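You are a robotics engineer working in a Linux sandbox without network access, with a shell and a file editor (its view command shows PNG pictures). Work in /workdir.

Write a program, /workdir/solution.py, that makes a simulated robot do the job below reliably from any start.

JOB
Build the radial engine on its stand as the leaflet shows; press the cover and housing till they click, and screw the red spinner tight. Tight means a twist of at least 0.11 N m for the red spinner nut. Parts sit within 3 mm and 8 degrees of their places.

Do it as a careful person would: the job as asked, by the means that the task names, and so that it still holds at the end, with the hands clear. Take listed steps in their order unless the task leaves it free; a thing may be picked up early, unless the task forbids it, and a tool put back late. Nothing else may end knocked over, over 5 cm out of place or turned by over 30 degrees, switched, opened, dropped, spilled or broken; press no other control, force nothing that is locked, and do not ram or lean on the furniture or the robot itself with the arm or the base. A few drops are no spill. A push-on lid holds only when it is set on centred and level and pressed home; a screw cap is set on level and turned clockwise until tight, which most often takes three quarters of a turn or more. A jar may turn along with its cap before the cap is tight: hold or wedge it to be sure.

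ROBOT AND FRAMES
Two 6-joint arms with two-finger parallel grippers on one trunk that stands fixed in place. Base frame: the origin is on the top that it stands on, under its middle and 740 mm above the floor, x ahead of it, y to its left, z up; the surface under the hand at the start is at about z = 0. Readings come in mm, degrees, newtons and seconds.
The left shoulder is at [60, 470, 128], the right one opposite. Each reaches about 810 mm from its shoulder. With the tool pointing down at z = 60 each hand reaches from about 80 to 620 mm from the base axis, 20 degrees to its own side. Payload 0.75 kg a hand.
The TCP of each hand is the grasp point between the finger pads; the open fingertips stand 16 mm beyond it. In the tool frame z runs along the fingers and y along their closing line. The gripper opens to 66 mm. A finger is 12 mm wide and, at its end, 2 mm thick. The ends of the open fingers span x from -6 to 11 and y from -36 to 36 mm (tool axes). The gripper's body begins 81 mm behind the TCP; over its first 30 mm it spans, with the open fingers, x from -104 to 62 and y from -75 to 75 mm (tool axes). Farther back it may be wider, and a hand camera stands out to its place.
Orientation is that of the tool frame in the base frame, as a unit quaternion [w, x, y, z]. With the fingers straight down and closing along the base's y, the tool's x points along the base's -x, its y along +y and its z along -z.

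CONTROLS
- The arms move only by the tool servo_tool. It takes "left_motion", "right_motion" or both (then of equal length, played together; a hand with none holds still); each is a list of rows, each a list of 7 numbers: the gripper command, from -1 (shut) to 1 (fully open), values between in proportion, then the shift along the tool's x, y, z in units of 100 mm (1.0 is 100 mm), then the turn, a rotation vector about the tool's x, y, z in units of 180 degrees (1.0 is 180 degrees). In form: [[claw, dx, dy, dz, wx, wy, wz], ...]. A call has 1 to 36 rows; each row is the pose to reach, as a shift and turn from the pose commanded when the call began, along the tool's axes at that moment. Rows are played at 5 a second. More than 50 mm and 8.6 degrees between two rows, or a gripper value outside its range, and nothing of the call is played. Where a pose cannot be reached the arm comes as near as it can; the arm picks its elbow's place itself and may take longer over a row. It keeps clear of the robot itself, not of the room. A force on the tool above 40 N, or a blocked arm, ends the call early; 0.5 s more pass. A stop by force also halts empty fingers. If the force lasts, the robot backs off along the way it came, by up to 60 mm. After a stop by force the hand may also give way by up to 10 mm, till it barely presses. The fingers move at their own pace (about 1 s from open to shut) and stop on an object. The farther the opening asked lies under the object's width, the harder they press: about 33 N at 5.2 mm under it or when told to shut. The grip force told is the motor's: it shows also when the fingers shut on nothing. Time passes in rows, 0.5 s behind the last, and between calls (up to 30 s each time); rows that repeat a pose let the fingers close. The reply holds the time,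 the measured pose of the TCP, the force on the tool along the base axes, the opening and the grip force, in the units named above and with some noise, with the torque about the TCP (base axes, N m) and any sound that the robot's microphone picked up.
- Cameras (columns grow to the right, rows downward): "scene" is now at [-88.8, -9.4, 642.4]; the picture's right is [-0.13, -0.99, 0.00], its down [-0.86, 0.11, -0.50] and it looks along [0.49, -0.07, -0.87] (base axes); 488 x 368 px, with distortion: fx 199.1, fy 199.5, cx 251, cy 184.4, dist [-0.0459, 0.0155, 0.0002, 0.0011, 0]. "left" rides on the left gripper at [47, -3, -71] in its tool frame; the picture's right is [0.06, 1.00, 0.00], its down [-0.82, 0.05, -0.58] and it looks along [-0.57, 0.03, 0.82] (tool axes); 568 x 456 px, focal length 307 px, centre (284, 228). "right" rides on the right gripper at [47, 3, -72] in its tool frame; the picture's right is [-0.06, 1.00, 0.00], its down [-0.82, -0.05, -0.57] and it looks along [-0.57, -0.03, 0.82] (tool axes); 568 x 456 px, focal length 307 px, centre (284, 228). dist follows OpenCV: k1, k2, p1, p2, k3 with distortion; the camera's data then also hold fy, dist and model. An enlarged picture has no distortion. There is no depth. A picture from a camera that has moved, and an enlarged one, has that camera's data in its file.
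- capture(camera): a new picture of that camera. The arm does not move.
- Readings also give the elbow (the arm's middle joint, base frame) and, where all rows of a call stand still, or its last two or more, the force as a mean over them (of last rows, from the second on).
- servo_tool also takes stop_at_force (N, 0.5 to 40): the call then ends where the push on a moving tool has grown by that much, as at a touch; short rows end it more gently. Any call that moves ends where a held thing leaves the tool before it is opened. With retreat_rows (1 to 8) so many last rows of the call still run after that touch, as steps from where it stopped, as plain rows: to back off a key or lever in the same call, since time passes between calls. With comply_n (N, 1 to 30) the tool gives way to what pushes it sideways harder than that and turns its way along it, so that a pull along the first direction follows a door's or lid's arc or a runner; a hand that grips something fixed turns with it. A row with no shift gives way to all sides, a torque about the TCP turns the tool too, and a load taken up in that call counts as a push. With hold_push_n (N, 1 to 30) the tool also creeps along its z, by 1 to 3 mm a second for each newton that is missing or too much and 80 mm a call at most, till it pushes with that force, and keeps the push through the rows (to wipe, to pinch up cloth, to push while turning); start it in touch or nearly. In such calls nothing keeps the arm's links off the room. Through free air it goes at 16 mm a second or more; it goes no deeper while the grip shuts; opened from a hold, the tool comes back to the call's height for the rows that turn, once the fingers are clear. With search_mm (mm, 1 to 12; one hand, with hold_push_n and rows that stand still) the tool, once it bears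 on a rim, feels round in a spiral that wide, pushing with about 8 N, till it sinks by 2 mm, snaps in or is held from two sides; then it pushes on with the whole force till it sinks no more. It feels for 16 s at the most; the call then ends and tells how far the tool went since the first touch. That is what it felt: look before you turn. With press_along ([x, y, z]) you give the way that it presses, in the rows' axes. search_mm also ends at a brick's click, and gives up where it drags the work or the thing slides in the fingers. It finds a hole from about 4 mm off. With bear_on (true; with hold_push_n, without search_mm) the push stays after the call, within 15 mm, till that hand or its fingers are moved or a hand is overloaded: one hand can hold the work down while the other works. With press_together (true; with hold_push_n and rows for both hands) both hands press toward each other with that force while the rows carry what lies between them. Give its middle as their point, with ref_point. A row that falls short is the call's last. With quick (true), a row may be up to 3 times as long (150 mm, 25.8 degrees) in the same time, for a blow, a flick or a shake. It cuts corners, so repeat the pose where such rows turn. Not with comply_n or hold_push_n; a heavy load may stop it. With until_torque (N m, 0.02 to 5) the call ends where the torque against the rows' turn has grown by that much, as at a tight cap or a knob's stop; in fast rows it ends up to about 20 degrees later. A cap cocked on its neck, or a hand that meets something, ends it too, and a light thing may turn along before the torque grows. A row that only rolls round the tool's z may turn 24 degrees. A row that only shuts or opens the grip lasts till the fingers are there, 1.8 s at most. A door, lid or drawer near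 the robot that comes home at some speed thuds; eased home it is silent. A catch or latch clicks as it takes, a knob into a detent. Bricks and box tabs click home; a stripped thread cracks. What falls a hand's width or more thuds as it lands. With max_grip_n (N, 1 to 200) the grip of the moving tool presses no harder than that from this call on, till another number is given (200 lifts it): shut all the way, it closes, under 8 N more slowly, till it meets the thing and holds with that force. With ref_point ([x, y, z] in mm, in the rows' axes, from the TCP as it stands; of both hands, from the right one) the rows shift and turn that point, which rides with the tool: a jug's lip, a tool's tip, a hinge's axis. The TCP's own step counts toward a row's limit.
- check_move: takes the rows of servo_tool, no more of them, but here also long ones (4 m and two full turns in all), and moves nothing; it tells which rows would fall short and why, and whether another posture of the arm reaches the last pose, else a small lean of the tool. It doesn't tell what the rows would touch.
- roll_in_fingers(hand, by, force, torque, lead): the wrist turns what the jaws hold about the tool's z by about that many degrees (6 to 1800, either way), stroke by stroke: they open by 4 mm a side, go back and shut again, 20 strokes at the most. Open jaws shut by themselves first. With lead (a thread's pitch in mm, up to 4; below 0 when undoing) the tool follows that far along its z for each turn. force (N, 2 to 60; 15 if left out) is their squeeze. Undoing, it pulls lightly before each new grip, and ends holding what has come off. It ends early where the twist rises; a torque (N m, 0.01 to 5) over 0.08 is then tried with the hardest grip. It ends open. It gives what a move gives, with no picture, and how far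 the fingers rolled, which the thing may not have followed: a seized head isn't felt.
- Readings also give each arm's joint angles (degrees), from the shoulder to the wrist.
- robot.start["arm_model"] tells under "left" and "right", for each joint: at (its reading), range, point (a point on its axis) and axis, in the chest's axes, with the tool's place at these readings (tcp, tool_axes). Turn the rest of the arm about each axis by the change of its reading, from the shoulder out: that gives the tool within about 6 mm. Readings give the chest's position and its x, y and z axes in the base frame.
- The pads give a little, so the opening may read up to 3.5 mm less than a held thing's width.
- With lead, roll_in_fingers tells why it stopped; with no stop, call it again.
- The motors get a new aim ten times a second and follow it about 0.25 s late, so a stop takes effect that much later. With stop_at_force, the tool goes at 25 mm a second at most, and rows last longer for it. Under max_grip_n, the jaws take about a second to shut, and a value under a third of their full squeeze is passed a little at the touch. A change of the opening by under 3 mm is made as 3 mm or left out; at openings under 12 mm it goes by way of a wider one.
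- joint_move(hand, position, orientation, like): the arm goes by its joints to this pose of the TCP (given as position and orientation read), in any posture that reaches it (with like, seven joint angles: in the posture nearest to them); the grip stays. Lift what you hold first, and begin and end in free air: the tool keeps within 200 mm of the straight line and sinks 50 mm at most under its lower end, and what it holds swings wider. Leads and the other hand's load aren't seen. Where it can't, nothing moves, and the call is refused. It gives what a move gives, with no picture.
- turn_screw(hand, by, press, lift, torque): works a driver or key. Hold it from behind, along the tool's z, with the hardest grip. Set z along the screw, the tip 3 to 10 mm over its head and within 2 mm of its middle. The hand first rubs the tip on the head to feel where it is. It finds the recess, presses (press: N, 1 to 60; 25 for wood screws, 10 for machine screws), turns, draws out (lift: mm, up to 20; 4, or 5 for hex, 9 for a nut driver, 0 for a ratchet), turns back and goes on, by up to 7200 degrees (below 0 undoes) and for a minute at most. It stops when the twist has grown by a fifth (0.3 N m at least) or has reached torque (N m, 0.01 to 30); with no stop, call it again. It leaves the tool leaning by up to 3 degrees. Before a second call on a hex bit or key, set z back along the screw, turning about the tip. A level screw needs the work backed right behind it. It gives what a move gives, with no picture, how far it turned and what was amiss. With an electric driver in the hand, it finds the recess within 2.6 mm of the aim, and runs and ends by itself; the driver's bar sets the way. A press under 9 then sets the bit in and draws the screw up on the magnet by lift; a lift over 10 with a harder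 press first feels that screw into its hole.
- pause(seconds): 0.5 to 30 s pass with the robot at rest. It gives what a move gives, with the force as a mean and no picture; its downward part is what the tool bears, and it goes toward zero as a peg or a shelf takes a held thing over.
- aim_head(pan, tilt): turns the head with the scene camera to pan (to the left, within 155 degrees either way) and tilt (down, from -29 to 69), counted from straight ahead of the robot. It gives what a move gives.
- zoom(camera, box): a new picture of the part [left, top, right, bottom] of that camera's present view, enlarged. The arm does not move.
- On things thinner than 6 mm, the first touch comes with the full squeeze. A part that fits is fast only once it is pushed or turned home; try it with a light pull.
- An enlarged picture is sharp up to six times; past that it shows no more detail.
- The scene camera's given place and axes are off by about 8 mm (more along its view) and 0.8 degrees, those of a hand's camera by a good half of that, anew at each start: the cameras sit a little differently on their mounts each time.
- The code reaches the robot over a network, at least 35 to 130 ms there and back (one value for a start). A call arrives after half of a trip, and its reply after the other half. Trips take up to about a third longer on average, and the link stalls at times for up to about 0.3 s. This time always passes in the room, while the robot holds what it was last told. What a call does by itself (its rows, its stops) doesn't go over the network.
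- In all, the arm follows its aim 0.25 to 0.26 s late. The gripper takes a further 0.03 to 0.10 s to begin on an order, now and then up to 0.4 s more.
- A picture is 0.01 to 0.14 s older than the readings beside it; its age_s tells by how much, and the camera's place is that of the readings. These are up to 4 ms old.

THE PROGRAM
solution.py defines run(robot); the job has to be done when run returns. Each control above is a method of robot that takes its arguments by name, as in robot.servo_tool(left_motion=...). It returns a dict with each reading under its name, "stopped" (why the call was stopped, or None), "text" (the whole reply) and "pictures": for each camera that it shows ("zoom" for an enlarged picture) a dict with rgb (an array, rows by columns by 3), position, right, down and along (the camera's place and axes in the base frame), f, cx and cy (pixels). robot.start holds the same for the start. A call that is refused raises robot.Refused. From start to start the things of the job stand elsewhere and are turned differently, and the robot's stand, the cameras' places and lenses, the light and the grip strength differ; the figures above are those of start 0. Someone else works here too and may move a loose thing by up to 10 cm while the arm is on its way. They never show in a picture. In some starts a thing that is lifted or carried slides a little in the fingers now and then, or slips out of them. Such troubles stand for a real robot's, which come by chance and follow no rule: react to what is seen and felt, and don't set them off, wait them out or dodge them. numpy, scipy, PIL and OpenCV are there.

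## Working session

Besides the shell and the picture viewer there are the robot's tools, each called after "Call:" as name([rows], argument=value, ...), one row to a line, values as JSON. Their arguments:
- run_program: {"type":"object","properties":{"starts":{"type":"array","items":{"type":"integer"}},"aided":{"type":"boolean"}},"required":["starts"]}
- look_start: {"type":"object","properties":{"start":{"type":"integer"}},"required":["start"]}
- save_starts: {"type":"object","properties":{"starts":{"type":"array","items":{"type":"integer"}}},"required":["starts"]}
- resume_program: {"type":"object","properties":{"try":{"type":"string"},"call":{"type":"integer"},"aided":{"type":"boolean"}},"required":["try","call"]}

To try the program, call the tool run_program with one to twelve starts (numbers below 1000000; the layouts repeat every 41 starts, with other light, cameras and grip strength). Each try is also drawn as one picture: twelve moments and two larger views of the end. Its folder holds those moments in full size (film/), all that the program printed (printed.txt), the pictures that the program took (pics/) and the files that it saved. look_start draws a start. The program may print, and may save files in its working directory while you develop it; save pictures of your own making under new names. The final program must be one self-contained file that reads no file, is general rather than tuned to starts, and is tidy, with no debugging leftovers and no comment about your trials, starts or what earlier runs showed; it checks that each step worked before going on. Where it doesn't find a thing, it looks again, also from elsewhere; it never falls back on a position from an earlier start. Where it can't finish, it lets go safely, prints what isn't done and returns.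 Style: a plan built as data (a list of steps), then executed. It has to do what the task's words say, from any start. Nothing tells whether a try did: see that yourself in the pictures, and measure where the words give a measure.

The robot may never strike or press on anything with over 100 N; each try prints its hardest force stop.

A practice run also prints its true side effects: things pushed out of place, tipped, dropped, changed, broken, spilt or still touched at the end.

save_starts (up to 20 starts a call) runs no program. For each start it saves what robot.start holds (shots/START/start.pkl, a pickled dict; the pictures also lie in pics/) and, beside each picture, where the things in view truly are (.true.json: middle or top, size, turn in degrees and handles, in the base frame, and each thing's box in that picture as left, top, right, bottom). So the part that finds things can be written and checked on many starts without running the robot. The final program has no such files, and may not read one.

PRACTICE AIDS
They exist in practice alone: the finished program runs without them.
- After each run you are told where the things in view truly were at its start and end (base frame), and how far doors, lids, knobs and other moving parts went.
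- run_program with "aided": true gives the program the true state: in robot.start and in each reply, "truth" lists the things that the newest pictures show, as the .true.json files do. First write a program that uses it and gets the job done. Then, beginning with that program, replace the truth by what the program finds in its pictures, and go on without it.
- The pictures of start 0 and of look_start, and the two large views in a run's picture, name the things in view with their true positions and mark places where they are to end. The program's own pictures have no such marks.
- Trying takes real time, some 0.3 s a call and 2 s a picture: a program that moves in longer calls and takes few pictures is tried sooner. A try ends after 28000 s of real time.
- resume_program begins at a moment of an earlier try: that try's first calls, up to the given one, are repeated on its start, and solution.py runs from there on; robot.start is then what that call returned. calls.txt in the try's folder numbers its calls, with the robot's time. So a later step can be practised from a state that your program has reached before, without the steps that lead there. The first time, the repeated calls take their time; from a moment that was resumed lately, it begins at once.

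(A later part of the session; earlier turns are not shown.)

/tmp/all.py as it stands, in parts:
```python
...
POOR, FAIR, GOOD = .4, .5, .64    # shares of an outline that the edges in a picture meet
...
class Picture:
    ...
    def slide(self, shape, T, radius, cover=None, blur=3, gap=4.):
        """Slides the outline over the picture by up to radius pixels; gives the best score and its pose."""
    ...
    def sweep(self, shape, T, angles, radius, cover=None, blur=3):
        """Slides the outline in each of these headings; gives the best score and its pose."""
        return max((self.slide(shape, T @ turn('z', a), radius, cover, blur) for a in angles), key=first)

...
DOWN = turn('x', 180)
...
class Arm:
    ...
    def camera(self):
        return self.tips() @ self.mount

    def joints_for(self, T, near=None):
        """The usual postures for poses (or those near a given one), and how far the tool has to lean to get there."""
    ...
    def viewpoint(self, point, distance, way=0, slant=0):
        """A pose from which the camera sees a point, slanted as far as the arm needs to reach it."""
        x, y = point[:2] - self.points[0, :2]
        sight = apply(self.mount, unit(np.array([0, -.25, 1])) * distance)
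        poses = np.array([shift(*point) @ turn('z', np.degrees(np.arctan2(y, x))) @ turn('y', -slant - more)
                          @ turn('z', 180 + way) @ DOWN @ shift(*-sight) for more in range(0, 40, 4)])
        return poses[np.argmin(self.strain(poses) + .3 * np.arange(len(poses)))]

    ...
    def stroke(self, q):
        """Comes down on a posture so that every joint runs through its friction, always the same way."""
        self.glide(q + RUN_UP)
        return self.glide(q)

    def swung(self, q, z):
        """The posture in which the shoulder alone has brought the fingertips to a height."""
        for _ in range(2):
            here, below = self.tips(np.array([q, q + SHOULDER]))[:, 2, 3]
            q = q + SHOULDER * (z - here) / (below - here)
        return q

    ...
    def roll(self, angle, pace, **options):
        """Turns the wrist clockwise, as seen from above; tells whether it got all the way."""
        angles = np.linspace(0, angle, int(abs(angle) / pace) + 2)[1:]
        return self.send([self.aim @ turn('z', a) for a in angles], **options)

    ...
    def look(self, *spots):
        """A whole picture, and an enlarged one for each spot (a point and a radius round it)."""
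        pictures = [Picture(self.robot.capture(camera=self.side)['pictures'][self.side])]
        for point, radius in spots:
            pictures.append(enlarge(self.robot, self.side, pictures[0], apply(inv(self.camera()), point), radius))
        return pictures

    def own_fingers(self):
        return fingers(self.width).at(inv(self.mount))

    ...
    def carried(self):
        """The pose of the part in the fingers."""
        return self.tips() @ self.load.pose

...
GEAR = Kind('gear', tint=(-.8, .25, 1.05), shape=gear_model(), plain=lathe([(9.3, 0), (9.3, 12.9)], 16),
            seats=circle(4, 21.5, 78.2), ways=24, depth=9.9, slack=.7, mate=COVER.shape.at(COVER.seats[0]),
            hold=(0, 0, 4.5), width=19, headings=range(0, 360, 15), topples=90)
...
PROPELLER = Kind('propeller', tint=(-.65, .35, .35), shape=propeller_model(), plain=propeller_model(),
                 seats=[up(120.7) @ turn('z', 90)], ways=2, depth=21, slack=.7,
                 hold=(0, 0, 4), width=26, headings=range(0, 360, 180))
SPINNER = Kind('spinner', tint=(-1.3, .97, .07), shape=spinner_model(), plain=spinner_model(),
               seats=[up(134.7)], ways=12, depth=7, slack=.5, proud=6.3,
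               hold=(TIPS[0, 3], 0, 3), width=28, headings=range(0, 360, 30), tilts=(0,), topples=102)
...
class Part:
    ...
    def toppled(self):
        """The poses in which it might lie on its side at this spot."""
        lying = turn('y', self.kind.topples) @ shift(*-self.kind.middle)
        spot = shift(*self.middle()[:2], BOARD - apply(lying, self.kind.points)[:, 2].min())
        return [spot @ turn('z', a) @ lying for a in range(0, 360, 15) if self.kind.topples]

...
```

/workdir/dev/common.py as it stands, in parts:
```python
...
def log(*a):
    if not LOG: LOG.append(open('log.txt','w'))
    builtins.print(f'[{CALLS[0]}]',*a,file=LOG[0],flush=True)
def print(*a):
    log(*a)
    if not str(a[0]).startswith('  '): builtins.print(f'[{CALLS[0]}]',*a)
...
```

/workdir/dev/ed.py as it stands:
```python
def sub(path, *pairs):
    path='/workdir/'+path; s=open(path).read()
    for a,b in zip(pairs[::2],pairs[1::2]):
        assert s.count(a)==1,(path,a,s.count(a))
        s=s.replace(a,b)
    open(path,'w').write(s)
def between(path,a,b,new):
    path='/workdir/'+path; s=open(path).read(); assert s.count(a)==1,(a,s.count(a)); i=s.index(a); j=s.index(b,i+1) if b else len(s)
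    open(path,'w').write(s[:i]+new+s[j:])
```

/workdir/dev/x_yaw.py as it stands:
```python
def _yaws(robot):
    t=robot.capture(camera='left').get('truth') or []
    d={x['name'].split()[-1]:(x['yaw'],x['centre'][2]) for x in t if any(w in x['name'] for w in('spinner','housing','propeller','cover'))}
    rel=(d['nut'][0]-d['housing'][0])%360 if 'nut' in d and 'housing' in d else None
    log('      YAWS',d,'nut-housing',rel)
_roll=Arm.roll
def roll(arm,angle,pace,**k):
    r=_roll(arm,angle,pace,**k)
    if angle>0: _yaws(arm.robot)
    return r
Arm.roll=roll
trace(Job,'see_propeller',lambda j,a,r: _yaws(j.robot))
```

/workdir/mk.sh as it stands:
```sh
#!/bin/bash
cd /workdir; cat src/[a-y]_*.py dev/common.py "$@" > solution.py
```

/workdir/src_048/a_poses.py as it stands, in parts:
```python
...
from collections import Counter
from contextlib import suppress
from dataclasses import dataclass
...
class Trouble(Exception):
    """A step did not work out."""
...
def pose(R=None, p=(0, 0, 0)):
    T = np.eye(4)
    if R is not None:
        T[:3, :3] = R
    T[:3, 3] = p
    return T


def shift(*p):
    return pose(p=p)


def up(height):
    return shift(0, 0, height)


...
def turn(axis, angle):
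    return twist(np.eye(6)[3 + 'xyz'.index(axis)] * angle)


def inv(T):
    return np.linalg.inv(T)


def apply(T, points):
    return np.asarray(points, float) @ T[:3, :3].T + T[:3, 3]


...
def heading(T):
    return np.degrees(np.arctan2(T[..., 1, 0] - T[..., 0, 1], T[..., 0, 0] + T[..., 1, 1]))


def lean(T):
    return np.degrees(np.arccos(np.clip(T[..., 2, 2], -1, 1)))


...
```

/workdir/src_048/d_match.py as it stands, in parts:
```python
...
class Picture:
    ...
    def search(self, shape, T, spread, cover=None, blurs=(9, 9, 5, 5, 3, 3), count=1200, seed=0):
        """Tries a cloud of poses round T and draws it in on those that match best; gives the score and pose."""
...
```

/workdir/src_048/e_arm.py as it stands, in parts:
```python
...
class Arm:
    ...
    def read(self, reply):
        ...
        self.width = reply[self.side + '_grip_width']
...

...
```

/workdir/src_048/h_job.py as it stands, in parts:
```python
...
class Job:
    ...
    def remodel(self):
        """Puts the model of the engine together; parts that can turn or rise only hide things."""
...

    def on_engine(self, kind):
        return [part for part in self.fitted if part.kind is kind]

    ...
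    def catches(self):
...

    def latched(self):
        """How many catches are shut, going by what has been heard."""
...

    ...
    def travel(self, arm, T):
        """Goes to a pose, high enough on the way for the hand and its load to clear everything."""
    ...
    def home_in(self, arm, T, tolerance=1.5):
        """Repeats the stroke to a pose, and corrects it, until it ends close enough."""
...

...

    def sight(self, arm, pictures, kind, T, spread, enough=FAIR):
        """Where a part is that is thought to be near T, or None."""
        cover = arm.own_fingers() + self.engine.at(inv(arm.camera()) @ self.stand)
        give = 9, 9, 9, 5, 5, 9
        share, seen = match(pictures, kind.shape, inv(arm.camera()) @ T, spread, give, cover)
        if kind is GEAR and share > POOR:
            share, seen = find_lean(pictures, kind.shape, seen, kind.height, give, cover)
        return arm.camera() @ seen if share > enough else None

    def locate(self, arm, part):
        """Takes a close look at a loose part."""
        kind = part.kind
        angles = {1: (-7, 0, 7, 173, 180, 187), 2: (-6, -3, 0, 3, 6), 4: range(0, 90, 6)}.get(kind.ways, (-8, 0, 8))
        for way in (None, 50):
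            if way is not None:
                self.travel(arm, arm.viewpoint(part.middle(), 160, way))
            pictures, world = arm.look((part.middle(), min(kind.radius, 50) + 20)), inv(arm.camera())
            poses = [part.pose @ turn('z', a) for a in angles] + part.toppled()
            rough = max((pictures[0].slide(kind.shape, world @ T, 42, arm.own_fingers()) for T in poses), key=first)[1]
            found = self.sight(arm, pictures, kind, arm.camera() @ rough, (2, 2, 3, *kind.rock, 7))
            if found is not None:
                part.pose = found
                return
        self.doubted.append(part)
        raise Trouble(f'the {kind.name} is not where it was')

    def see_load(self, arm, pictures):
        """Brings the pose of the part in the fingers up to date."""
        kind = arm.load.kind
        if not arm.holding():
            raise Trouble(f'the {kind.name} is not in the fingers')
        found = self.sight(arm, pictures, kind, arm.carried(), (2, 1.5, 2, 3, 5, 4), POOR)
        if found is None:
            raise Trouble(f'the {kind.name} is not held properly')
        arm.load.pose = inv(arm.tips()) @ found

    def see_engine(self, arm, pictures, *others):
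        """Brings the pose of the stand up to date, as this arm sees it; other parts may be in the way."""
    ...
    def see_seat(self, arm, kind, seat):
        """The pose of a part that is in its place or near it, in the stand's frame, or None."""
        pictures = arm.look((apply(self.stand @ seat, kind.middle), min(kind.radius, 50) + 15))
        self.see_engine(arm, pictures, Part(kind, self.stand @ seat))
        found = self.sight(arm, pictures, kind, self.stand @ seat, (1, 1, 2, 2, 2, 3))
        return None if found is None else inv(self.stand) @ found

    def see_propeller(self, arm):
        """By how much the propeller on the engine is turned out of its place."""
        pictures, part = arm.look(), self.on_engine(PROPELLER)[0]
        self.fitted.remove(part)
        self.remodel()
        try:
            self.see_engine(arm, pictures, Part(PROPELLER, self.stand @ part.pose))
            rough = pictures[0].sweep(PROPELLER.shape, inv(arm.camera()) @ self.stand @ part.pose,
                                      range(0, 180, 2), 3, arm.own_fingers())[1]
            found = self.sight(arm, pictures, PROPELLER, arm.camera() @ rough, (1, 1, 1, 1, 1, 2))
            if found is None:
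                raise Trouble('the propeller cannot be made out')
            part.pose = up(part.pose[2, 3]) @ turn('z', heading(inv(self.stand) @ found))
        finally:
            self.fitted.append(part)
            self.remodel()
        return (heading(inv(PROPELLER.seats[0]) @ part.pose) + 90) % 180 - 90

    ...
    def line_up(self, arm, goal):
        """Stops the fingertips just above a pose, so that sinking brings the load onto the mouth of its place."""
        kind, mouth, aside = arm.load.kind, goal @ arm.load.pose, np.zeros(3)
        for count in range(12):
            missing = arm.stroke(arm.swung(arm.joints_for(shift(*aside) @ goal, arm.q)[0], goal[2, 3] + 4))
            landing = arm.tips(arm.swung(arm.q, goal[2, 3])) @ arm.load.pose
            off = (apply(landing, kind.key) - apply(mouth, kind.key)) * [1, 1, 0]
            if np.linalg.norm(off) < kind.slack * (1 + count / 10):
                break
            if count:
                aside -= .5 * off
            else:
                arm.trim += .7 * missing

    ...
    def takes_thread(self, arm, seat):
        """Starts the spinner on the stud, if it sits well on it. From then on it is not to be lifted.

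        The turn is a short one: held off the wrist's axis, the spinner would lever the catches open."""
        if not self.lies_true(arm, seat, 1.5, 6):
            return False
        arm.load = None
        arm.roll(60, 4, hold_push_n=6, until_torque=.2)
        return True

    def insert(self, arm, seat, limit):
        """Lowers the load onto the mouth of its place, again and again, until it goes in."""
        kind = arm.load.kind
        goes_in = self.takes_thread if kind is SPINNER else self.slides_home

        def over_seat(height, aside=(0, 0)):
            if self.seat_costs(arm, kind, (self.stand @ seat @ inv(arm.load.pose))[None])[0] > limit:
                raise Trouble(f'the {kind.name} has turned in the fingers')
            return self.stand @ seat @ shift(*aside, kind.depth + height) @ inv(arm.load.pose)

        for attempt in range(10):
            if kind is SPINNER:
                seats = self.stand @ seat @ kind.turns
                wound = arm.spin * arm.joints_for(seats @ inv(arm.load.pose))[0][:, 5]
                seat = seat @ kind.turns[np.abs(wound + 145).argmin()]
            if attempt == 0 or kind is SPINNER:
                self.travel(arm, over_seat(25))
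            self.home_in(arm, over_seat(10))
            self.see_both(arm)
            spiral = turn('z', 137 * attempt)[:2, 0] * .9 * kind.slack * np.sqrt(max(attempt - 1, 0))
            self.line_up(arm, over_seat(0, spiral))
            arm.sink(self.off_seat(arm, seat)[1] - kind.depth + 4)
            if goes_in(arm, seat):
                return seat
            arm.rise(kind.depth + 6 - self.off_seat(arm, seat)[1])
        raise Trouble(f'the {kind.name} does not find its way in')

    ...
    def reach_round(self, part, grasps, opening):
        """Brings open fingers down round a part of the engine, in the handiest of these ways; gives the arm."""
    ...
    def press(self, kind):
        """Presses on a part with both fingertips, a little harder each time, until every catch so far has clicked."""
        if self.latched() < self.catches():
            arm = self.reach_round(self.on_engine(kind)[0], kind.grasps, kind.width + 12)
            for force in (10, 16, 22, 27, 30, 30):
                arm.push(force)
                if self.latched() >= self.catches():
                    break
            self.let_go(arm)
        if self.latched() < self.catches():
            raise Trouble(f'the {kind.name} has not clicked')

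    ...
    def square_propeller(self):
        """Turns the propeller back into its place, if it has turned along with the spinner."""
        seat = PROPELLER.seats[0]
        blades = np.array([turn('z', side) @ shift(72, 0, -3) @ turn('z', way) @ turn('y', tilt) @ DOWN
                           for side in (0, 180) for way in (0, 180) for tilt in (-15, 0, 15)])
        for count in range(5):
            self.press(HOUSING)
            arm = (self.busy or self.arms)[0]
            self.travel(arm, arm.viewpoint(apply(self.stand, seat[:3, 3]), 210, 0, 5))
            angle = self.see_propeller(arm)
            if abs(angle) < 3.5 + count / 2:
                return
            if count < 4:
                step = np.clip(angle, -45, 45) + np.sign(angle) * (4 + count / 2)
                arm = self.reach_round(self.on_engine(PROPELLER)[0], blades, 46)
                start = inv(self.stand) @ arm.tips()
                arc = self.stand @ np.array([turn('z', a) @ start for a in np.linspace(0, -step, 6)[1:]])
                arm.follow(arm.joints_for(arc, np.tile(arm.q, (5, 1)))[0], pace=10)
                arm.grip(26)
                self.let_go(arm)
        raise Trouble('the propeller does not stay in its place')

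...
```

View /workdir/m.png

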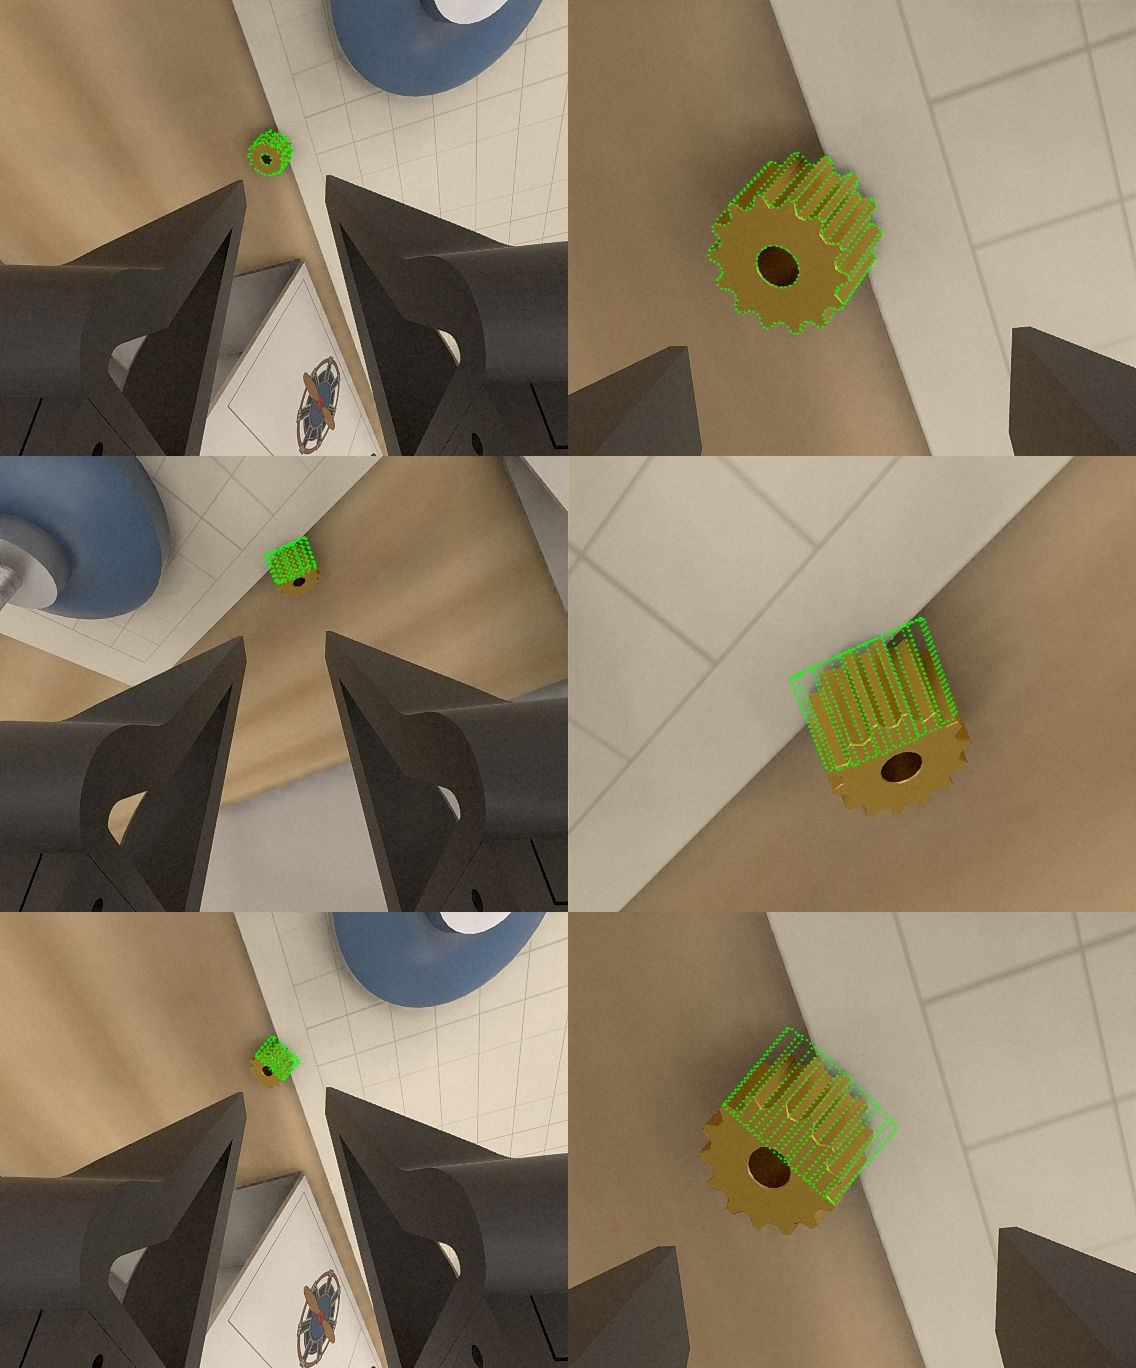

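```bash
cd /workdir && sed -n 634,642p runs/048_start297/calls.txt | cut -c1-400; cat > dev/pops.py <<'EOF'
import re,sys,glob,numpy as np
rows=[]
for d in sorted(glob.glob('runs/0[45]*')):
    L=open(d+'/log.txt').read().split('\n'); held=None; on=False; snaps=[]; push=None
    for i,l in enumerate(L):
        m=re.search(r'push \((\d+),',l)
        if m and 'snap' in L[i-1] and not on: snaps.append(m[1])
        if 'STEP start the spinner' in l: on=True
        if not on: continue
        m=re.search(r'held \[(.*?)\]',l)
        if m: held=np.array(m[1].split(),float)
        m=re.search(r'sink \[.*?\] \[(.*?)\]',l)
        if m: F=np.array(m[1].split(),float)
        m=re.search(r'both:.* rel \[(.*?)\]',l)
        if m: rel=np.array(m[1].split(),float)
        if '   roll (' in l and held is not None:
            a=np.radians(held[5]); x=held[0]*np.cos(a)+held[1]*np.sin(a)-3.5
            rows.append((abs(x),f"{d[5:]} off {x:5.1f} z {held[2]:4.1f} tilt {np.hypot(*held[3:5]):4.1f} Fout {F[:2]@[.56,-.83]:5.1f} Fz {F[2]:5.1f} rel {np.hypot(*rel[:2]):.1f} {rel[2]:.1f} {np.hypot(*rel[3:5]):.1f} snaps {','.join(snaps):6}"+(' POP' if 'pop' in L[i-1] else '')+(' later' if any('pop' in x for x in L[i:]) else ''))); break
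for r in sorted(rows)[-40:]: print(r[1])
EOF
python3 dev/pops.py
```

```text
634 803.5 s zoom
635 811.5 s servo_tool
636 812.4 s joint_move
637 813.2 s joint_move
638 814.1 s joint_move
639 814.9 s joint_move
640 815.8 s joint_move
641 816.6 s joint_move
642 816.7 s capture
047_start289 off   0.8 z  0.8 tilt  0.5 Fout  -5.4 Fz   3.2 rel 0.2 6.2 0.1 snaps 27,22 
041_start171 off   0.8 z  3.0 tilt  0.3 Fout  -4.2 Fz   3.2 rel 1.1 16.1 0.6 snaps 22,16 
047_start301 off   0.8 z  2.0 tilt  0.2 Fout  -5.6 Fz   4.1 rel 0.2 6.3 0.2 snaps 22,22 
040_start132 off   0.8 z  0.9 tilt  0.2 Fout  -9.6 Fz   2.8 rel 0.3 17.0 0.1 snaps 22,16 
043_start220 off   0.8 z  4.3 tilt  0.7 Fout -13.5 Fz   0.2 rel 0.4 6.3 0.3 snaps 27,22 
040_start139 off   0.9 z  4.7 tilt  2.1 Fout -13.8 Fz   1.6 rel 2.7 20.7 1.7 snaps 22,22 
047_start294 off  -0.9 z  2.5 tilt  1.9 Fout  -1.9 Fz   6.0 rel 0.1 6.5 0.0 snaps 22,22 
043_start247 off   0.9 z  2.0 tilt  0.2 Fout   1.1 Fz   4.8 rel 0.3 6.3 0.2 snaps 27,22 
047_start288 off  -0.9 z  2.9 tilt  0.4 Fout   5.5 Fz  10.2 rel 0.2 6.3 0.1 snaps 27,22 
040_start126 off   0.9 z  2.2 tilt  0.9 Fout   1.0 Fz   7.9 rel 0.3 16.6 0.4 snaps 27,22 
042_start206 off   1.0 z  2.4 tilt  0.3 Fout -11.5 Fz   1.6 rel 0.1 6.1 0.1 snaps 22,22 
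043_start222 off   1.0 z  2.8 tilt  0.8 Fout -15.5 Fz   1.2 rel 0.1 6.4 0.2 snaps 27,22  later
048_start302 off   1.0 z  2.5 tilt  0.2 Fout   7.3 Fz   8.7 rel 0.2 6.3 0.3 snaps 27,22 
041_start174 off  -1.1 z  2.0 tilt  1.7 Fout   1.8 Fz   9.7 rel 1.3 16.1 1.6 snaps 22,22  later
042_start221 off   1.1 z  4.6 tilt  0.5 Fout  -2.1 Fz   1.8 rel 0.3 6.8 0.2 snaps 22,22 
040_start142 off   1.1 z  2.9 tilt  0.4 Fout  12.5 Fz  11.3 rel 0.8 17.3 0.1 snaps 27,22  POP
042_start216 off  -1.2 z  4.3 tilt  0.8 Fout   0.4 Fz   5.5 rel 0.1 6.3 0.2 snaps 27,22 
048_start292 off   1.3 z  2.5 tilt  1.9 Fout  -1.5 Fz   5.1 rel 0.1 6.4 0.1 snaps 22,22 
048_start291 off   1.3 z  4.0 tilt  0.2 Fout -10.9 Fz   2.3 rel 0.1 6.2 0.1 snaps 22,22  later
042_start205 off   1.3 z  1.1 tilt  0.5 Fout   4.7 Fz   7.9 rel 0.3 6.3 0.2 snaps 22,16 
043_start213 off   1.4 z  2.0 tilt  0.1 Fout -14.2 Fz   0.9 rel 0.2 6.3 0.2 snaps 27,22 
048_start300 off  -1.4 z  0.8 tilt  0.3 Fout  10.8 Fz  13.1 rel 0.1 6.4 0.2 snaps 22,16 
042_start208 off   1.4 z  3.0 tilt  0.7 Fout -12.9 Fz   2.2 rel 0.1 6.1 0.3 snaps 27,22  POP
048_start303 off   1.5 z  3.0 tilt  0.5 Fout -14.0 Fz   2.6 rel 0.2 6.4 0.0 snaps 22,16 
042_start219 off  -1.5 z  1.6 tilt  0.2 Fout   0.0 Fz   6.2 rel 0.2 6.3 0.3 snaps 22,22 
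043_start210 off  -1.5 z  5.3 tilt  0.7 Fout   8.2 Fz   9.1 rel 0.1 6.3 0.1 snaps 27,22 
047_start296 off   1.6 z  1.6 tilt  0.7 Fout  -5.9 Fz   4.9 rel 0.2 6.4 0.0 snaps 22,22 
041_start176 off   1.7 z  1.2 tilt  0.4 Fout -15.9 Fz   0.8 rel 0.3 16.6 0.3 snaps 22,30 
040_start124 off   1.7 z  3.1 tilt  0.2 Fout   5.7 Fz  11.8 rel 1.3 14.7 5.0 snaps 22,27 
040_start125 off   1.7 z  1.8 tilt  0.7 Fout -15.8 Fz   0.8 rel 0.8 15.7 0.4 snaps 27,22  POP
042_start211 off   1.8 z  3.2 tilt  0.2 Fout -14.2 Fz   1.6 rel 0.1 6.3 0.1 snaps 22,22  POP
041_start140 off   1.9 z  2.1 tilt  1.5 Fout   9.0 Fz  11.5 rel 0.9 18.7 1.0 snaps 22,22  POP
047_start293 off   2.0 z  1.0 tilt  0.2 Fout   4.6 Fz   8.5 rel 0.5 6.3 0.4 snaps 22,22  POP
040_start123 off   2.0 z  0.1 tilt  0.4 Fout  -6.4 Fz   3.5 rel 1.1 17.7 0.3 snaps 22,16  POP
040_start137 off  -2.0 z  0.9 tilt  0.6 Fout -10.4 Fz   1.9 rel 0.3 17.4 0.4 snaps 22,22  POP
048_start299 off   2.2 z  2.1 tilt  0.3 Fout   9.5 Fz  12.6 rel 0.2 6.3 0.2 snaps 22,16  POP
047_start299 off   2.3 z  2.1 tilt  0.3 Fout   8.0 Fz  10.4 rel 0.1 6.3 0.2 snaps 27,16  POP
043_start217 off   2.5 z  0.6 tilt  0.8 Fout   7.4 Fz   9.7 rel 0.2 6.3 0.1 snaps 22,16  POP
043_start207 off   3.0 z  0.2 tilt  1.5 Fout   0.7 Fz   4.2 rel 0.3 6.4 0.1 snaps 27,22  POP
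043_start224 off   4.3 z  0.2 tilt  2.8 Fout  -2.9 Fz   5.2 rel 0.1 6.5 0.2 snaps 22,22  POP
```

```bash
cd /workdir && awk -F'[][]' '$2>=643 && $2<=690' runs/048_start297/log.txt | cut -c1-200; echo; grep -B3 -A3 'left the tool' runs/048_start303/log.txt runs/042_start{174,212,223}/log.txt -h | cut -c1-200; rm -f m.png; cp runs/048_start297/d0643.jpg m.jpg
```

```text
[643]       see_load spinner 0.70
[643]    held [ 3.56 -0.4   1.89 -0.41  1.16 -5.68] 25.9
[643]       see_engine stand 0.59
[643]    both: stand [381.42  11.98  -0.44  -0.42   0.49  -0.78] rel [  -1.58    1.97   17.29   -0.41   -1.31 -151.62]
[645]    lined up [ 0.35  0.05  5.46  0.54 -0.7  -0.1 ]
[646]    sink [9.5] [-2.9  1.3  7.3] load z 146.2
[648]       see_load spinner 0.70
[648]    held [ 3.58 -0.43  1.83 -0.25  0.54 -6.25] 25.9
[648]       see_engine stand 0.66
[648]    both: stand [381.79  12.3   -0.03  -0.03  -0.02  -0.98] rel [   0.76   -0.69   11.63   -0.56    0.1  -149.31]
[649]    roll (60, 4) True 78.6 0.15 146.4
[650]       YAWS {'propeller': (90.0, 131.0), 'cover': (1.0, 80.0), 'housing': (126.0, 113.0), 'nut': (-82.0, 160.0)} nut-housing 152.0
[652]    grip (35.9,) 35.8
[656]       see_engine stand 0.59
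[656]       see_seat spinner 0.55
[656]    seat [ 1.74  6.5  -2.37  6.74  6.63  6.33]
[656] STEP screw the spinner tight t 830.8 real 1690
[658]       see_engine stand 0.80
[662]    home_in [-0.06 -0.35 -0.06  0.12  0.16 -0.19] [ 0.8 -0.7  2.7]
[664]    push (10,) [383.06  12.28 110.32] [-0.8  0.9 12.8]
[665]    push (16,) [383.19  11.74 110.28] [-1.   3.4 18.3]
[666]    servo_tool SAYS ['heard: snap']
[666]    push (22,) [382.67  11.37 109.75] [-6.3  9.5 22.9]
[668]    grip (47.8,) 48.2
[672]       see_engine stand 0.82
[682]    home_in [-1.52  0.68 -0.85 -0.33 -0.25  0.01] [-7.5 10.1 -3.7]
[685]       see_engine stand 0.78
[685]       see_seat spinner 0.80
[685]    seat [-0.01  0.06  2.42 -0.13  0.09 -2.95]
[686]    grip (48,) 48.2
[687]    roll (np.float64(-5.3859264935033195), 22) True 148.4 -0.12 129.8
[688]    roll (np.float64(-5.78116988097247), 22) True 154.4 -0.11 129.9
[689]    roll (np.float64(-5.558663439662752), 22) True 160.0 -0.1 129.9

[756]       YAWS {'propeller': (-149.0, 127.0), 'cover': (88.0, 80.0), 'housing': (138.0, 110.0), 'nut': (24.0, 150.0)} nut-housing 246.0
[760]       see_engine stand 0.85
[764]    home_in [-0.09  0.12  0.52  0.1  -0.24 -0.49] [-0.6  0.3  3.3]
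[767]    servo_tool SAYS ['stopped in row 2 (right hand): the held thing left the tool; the commanded pose is now the measured one']
[767]    grip (26,) 25.8
[769]    grip (35.8,) 35.8
[773]       see_engine stand 0.66
--
[451]   CHOOSE gear [ 312.69 -395.63    7.86   -2.63   -1.76   -8.08] seat 90 right grasp 120 -18
[455]    home_in [-0.09  0.06  0.1   0.22  0.05 -0.11] [1.7 1.3 2.9]
[457]    grip (0,) 17.3
[459]    joint_move SAYS ['stopped (right hand): the held thing left the tool; the commanded pose is now the measured one']
[461] Trouble: the gear is not in the fingers.
[461] failed: fit gear 3
[461] STEP recover t 454.5 real 649
--
[473]    grip (0,) 17.0
[477]       see_load gear 0.58
[477]    held [ 0.    0.11  9.   -8.31 17.53 52.98] 17.4
[478]    servo_tool SAYS ['stopped in row 1 (right hand): the held thing left the tool; the commanded pose is now the measured one']
[478] Trouble: the right arm stopped on its way.
[478] failed: fit gear 3
[478] STEP recover t 472.5 real 655
--
[545]   CHOOSE gear [ 539.61 -377.56    3.85    1.28    5.42    4.78] seat 90 right grasp 30 -18
[549]    home_in [ 0.18  0.08 -0.05  0.1  -0.17 -0.11] [2.1 1.1 3.2]
[551]    grip (0,) 17.0
[553]    joint_move SAYS ['stopped (right hand): the held thing left the tool; the commanded pose is now the measured one']
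[555] Trouble: the gear is not in the fingers.
[555] failed: fit gear 4
[555] STEP recover t 617.2 real 804
```

View /workdir/m.jpg

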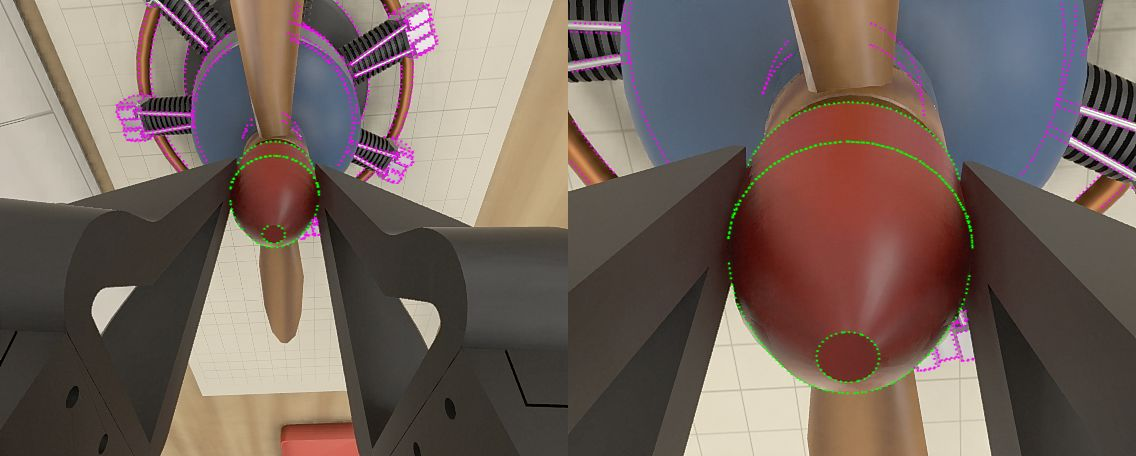

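```bash
cd /workdir && cat > /tmp/e.py <<'EOF'
exec(open('/workdir/dev/ed.py').read())
sub('src/a_poses.py','from contextlib import suppress','from contextlib import contextmanager, suppress')
sub('src/h_job.py',
'''    def on_engine(self, kind):
''','''    @contextmanager
    def without(self, part):
        """Leaves a part out of the engine's model while it is looked at by itself."""
        self.fitted.remove(part)
        self.remodel()
        try:
            yield
        finally:
            self.fitted.append(part)
            self.remodel()

    def on_engine(self, kind):
''',
'''    def sight(self, arm, pictures, kind, T, spread, enough=FAIR):
        """Where a part is that is thought to be near T, or None."""
''','''    def sight(self, arm, pictures, kind, T, spread):
        """For a part that is thought to be near T: the share of its outline that is met, and where it is."""
''',
'''        return arm.camera() @ seen if share > enough else None
''','''        return share, arm.camera() @ seen
''',
'''            poses = [part.pose @ turn('z', a) for a in angles] + part.toppled()
            rough = max((pictures[0].slide(kind.shape, world @ T, 42, arm.own_fingers()) for T in poses), key=first)[1]
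            found = self.sight(arm, pictures, kind, arm.camera() @ rough, (2, 2, 3, *kind.rock, 7))
            if found is not None:
                part.pose = found
                return
''','''            share, found, cover = 0, None, arm.own_fingers()
            for poses in ([part.pose @ turn('z', a) for a in angles], part.toppled()):
                if poses and share < GOOD:
                    rough = max((pictures[0].slide(kind.shape, world @ T, 42, cover) for T in poses), key=first)[1]
                    fit = self.sight(arm, pictures, kind, arm.camera() @ rough, (2, 2, 3, *kind.rock, 7))
                    share, found = max((share, found), fit, key=first)
            if share > FAIR:
                part.pose = found @ up(kind.height) @ DOWN if kind is GEAR and lean(found) > 90 else found
                return
''',
'''        found = self.sight(arm, pictures, kind, arm.carried(), (2, 1.5, 2, 3, 5, 4), POOR)
        if found is None:
''','''        share, found = self.sight(arm, pictures, kind, arm.carried(), (2, 1.5, 2, 3, 5, 4))
        if share < POOR:
''',
'''        found = self.sight(arm, pictures, kind, self.stand @ seat, (1, 1, 2, 2, 2, 3))
        return None if found is None else inv(self.stand) @ found
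''','''        share, found = self.sight(arm, pictures, kind, self.stand @ seat, (1, 1, 2, 2, 2, 3))
        return inv(self.stand) @ found if share > FAIR else None
''',
'''        for count in range(12):
            missing = arm.stroke(arm.swung(arm.joints_for(shift(*aside) @ goal, arm.q)[0], goal[2, 3] + 4))
''','''        hover = goal[2, 3] + (6.5 if kind is SPINNER else 4)
        for count in range(12):
            missing = arm.stroke(arm.swung(arm.joints_for(shift(*aside) @ goal, arm.q)[0], hover))
''',
'''arm.roll(60, 4, hold_push_n=6, until_torque=.2)''','''arm.roll(20, 2, hold_push_n=6, until_torque=.2)''',
'''                self.travel(arm, over_seat(25))
''','''                self.travel(arm, over_seat(25))
                self.home_in(arm, over_seat(22), 6)
''',
'''        if self.latched() < self.catches():
            arm = self.reach_round(''','''        if self.latched() < self.catches():
            if self.on_engine(PROPELLER):
                self.see_propeller()
            arm = self.reach_round(''',
'''        self.fitted.remove(part)
        self.remodel()
        try:
            found = self.see_seat(arm, SPINNER, part.pose @ up(guess))
        finally:
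            self.fitted.append(part)
            self.remodel()
''','''        with self.without(part):
            found = self.see_seat(arm, SPINNER, part.pose @ up(guess))
''',
'''        seat = PROPELLER.seats[0]
        blades =''','''        blades =''',
'''            arm = (self.busy or self.arms)[0]
            self.travel(arm, arm.viewpoint(apply(self.stand, seat[:3, 3]), 210, 0, 5))
            angle = self.see_propeller(arm)
''','''            angle = self.see_propeller()
''')
between('src/h_job.py','    def see_propeller(self, arm):','        return (heading(inv(PROPELLER.seats[0])','''    def see_propeller(self):
        """Looks by how much the propeller on the engine is turned out of its place."""
        arm, part = (self.busy or self.arms)[0], self.on_engine(PROPELLER)[0]
        self.travel(arm, arm.viewpoint(apply(self.stand, part.pose[:3, 3]), 210, 0, 5))
        pictures = arm.look()
        with self.without(part):
            self.see_engine(arm, pictures, Part(PROPELLER, self.stand @ part.pose))
            given = inv(arm.camera()) @ self.stand @ part.pose
            rough = pictures[0].sweep(PROPELLER.shape, given, range(0, 180, 2), 3, arm.own_fingers())[1]
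            share, found = self.sight(arm, pictures, PROPELLER, arm.camera() @ rough, (1, 1, 1, 1, 1, 2))
            if share < FAIR:
                raise Trouble('the propeller cannot be made out')
            part.pose = up(part.pose[2, 3]) @ turn('z', heading(inv(self.stand) @ found))
''')
EOF
python3 /tmp/e.py && cat src/[a-y]_*.py > /tmp/all.py && python3 dev/unused.py /tmp/all.py; cat dev/slides.py; python3 dev/slides.py | tail -70 | cut -c1-200
```

```text
unused: ['run']
attrs never read: set()
import re,sys,glob,numpy as np
n=0
for d in sorted(glob.glob('runs/04*')):
    L=open(d+'/log.txt').read().split('\n'); kind=None; seq=[]; out=[]
    for i,l in enumerate(L):
        m=re.search(r'CHOOSE (\w+)',l)
        if m: kind=m[1]; seq=[]
        if ' sink ' in l: seq=None
        m=re.search(r'\[(\d+)\].*held \[(.*?)\]',l)
        if m and seq is not None:
            seq.append(np.array(m[2].split(),float))
            if len(seq)==2:
                n+=1
                dd=seq[1]-seq[0]
                if np.linalg.norm(dd[:3])>1.5 or np.linalg.norm(dd[3:5])>5: out.append(f'{kind}@{m[1]} {dd.round(1)}')
    if out: print(d[5:],*out,sep='\n    ')
print(n)
    cylinder@100 [ 2.00e-01  1.00e-01  1.00e-01 -1.40e+00 -1.10e+01  3.59e+02]
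    cylinder@140 [ 0.1 -1.1  0.5 -0.1 17.8 -0.8]
042_start211
    cylinder@66 [ 0.  -1.2  0.7 -0.1 20.8 -1.2]
    cylinder@179 [ 0.  -1.2  0.5 -0.2 14.1 -0.5]
    cylinder@288 [   0.    -1.4    0.8   56.1  -21.7 -351.9]
042_start212
    cylinder@313 [ 0.000e+00 -6.000e-01  3.000e-01  5.730e+01 -9.800e+00 -3.541e+02]
042_start216
    cylinder@64 [ 0.000e+00 -1.200e+00  6.000e-01 -1.000e-01  1.950e+01  3.589e+02]
    cylinder@136 [ 0.   0.3  0.2 -0.  -6.1 -0.6]
    gear@472 [  1.1  -0.1   2.2  -2.  -11.1   0.1]
042_start221
    cylinder@132 [ 0.1 -0.8  0.4 -0.2 11.5 -0.4]
    gear@468 [-0.5 -1.   5.4 -0.5 -0.2  1.5]
042_start223
    cylinder@211 [ 0.000e+00 -0.000e+00  1.000e-01 -5.720e+01 -1.000e+00  3.553e+02]
    gear@480 [ 1.2 -0.4 -0.  -1.8 -7.2  0.1]
    gear@590 [ 1.   0.1  0.4 -2.5 -9.2  0.6]
043_start210
    cylinder@101 [ 0.  -0.8  0.5 -0.  14.5 -0.6]
    gear@502 [-0.4 -0.3  2.4 -0.7  1.7  0. ]
043_start213
    cylinder@176 [ 0.   0.6  0.3 -0.1 -8.7 -0.2]
043_start215
    cylinder@244 [ 1.000e-01 -0.000e+00 -0.000e+00 -5.770e+01 -8.000e-01  3.552e+02]
043_start217
    cylinder@190 [ 0.1 -0.8  0.4 -0.1 11.6 -0.1]
    housing@527 [-0.8  0.1  2.6  0.1  1.4 -1.6]
043_start220
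    cylinder@66 [  0.    1.    0.5   0.  -16.  359.3]
    cylinder@108 [ 0.   0.5  0.3 -0.1 -8.6 -0.2]
    cylinder@222 [ 1.000e-01 -1.300e+00  8.000e-01  5.700e+01 -2.230e+01 -3.515e+02]
043_start224
    spinner@659 [ 1.6  0.3  0.2  0.5 -2.3 -0.6]
043_start247
    gear@453 [  0.9   1.1   0.8   2.2 -12.    0.1]
047_start289
    gear@474 [ 2.000e-01 -0.000e+00 -2.000e-01 -5.610e+01  4.000e-01  3.551e+02]
047_start294
    cylinder@64 [ 0.  -1.   0.5 -0.1 14.  -0.4]
047_start295
    cylinder@134 [  0.1  -0.9   0.6   0.8 -14.2   0.4]
    cylinder@243 [   0.    -0.6    0.4   30.8   -8.9 -357.9]
047_start299
    cylinder@168 [  0.1   1.1   0.6  -0.  -20.3  -1.2]
    cylinder@278 [  0.    1.1   0.6 -30.7 -17.1 356.7]
047_start304
    cylinder@66 [ -0.   -1.2   0.6   1.3  18.6 358.9]
    cylinder@246 [   0.    -1.4    1.2   55.6  -23.8 -351.6]
    cylinder@282 [ 0.1  0.7  0.4  0.1 -7.5 -0.9]
048_start291
    cylinder@142 [  0.1  -0.9   0.6   1.  -16.2   0.4]
048_start293
    gear@374 [ 1.2 -0.1  0.4 -1.5 -8.8  0.6]
048_start297
    cylinder@208 [  0.   -1.2   0.7  -0.4 -19.4   2.8]
    cover@328 [ 0.   0.   2.8  0.2 -0.3 -0.1]
048_start299
    cylinder@66 [  0.   -1.3  -0.6  -0.5 -16.3   0.3]
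048_start302
    cylinder@135 [  0.1   1.2   0.6  -0.1 -19.3  -1.2]
    cylinder@179 [ 1.000e-01  0.000e+00 -0.000e+00  3.120e+01  2.000e-01 -3.586e+02]
048_start303
    cylinder@66 [ 0.  -0.6  0.3  0.1 -9.   0.1]
048_start328
    cylinder@287 [ 1.000e-01 -1.300e+00  6.000e-01  5.440e+01 -1.850e+01 -3.528e+02]
048_start336
    cylinder@324 [  0.   -1.3   0.5   0.1 -18.2   2.2]
1097
```

```bash
cd /workdir && ./mk.sh dev/x_yaw.py && OMP_NUM_THREADS=1 python3 -c "import solution" && rm -rf __pycache__ && awk 'length>120' /tmp/all.py
```

```text
(no output)
```

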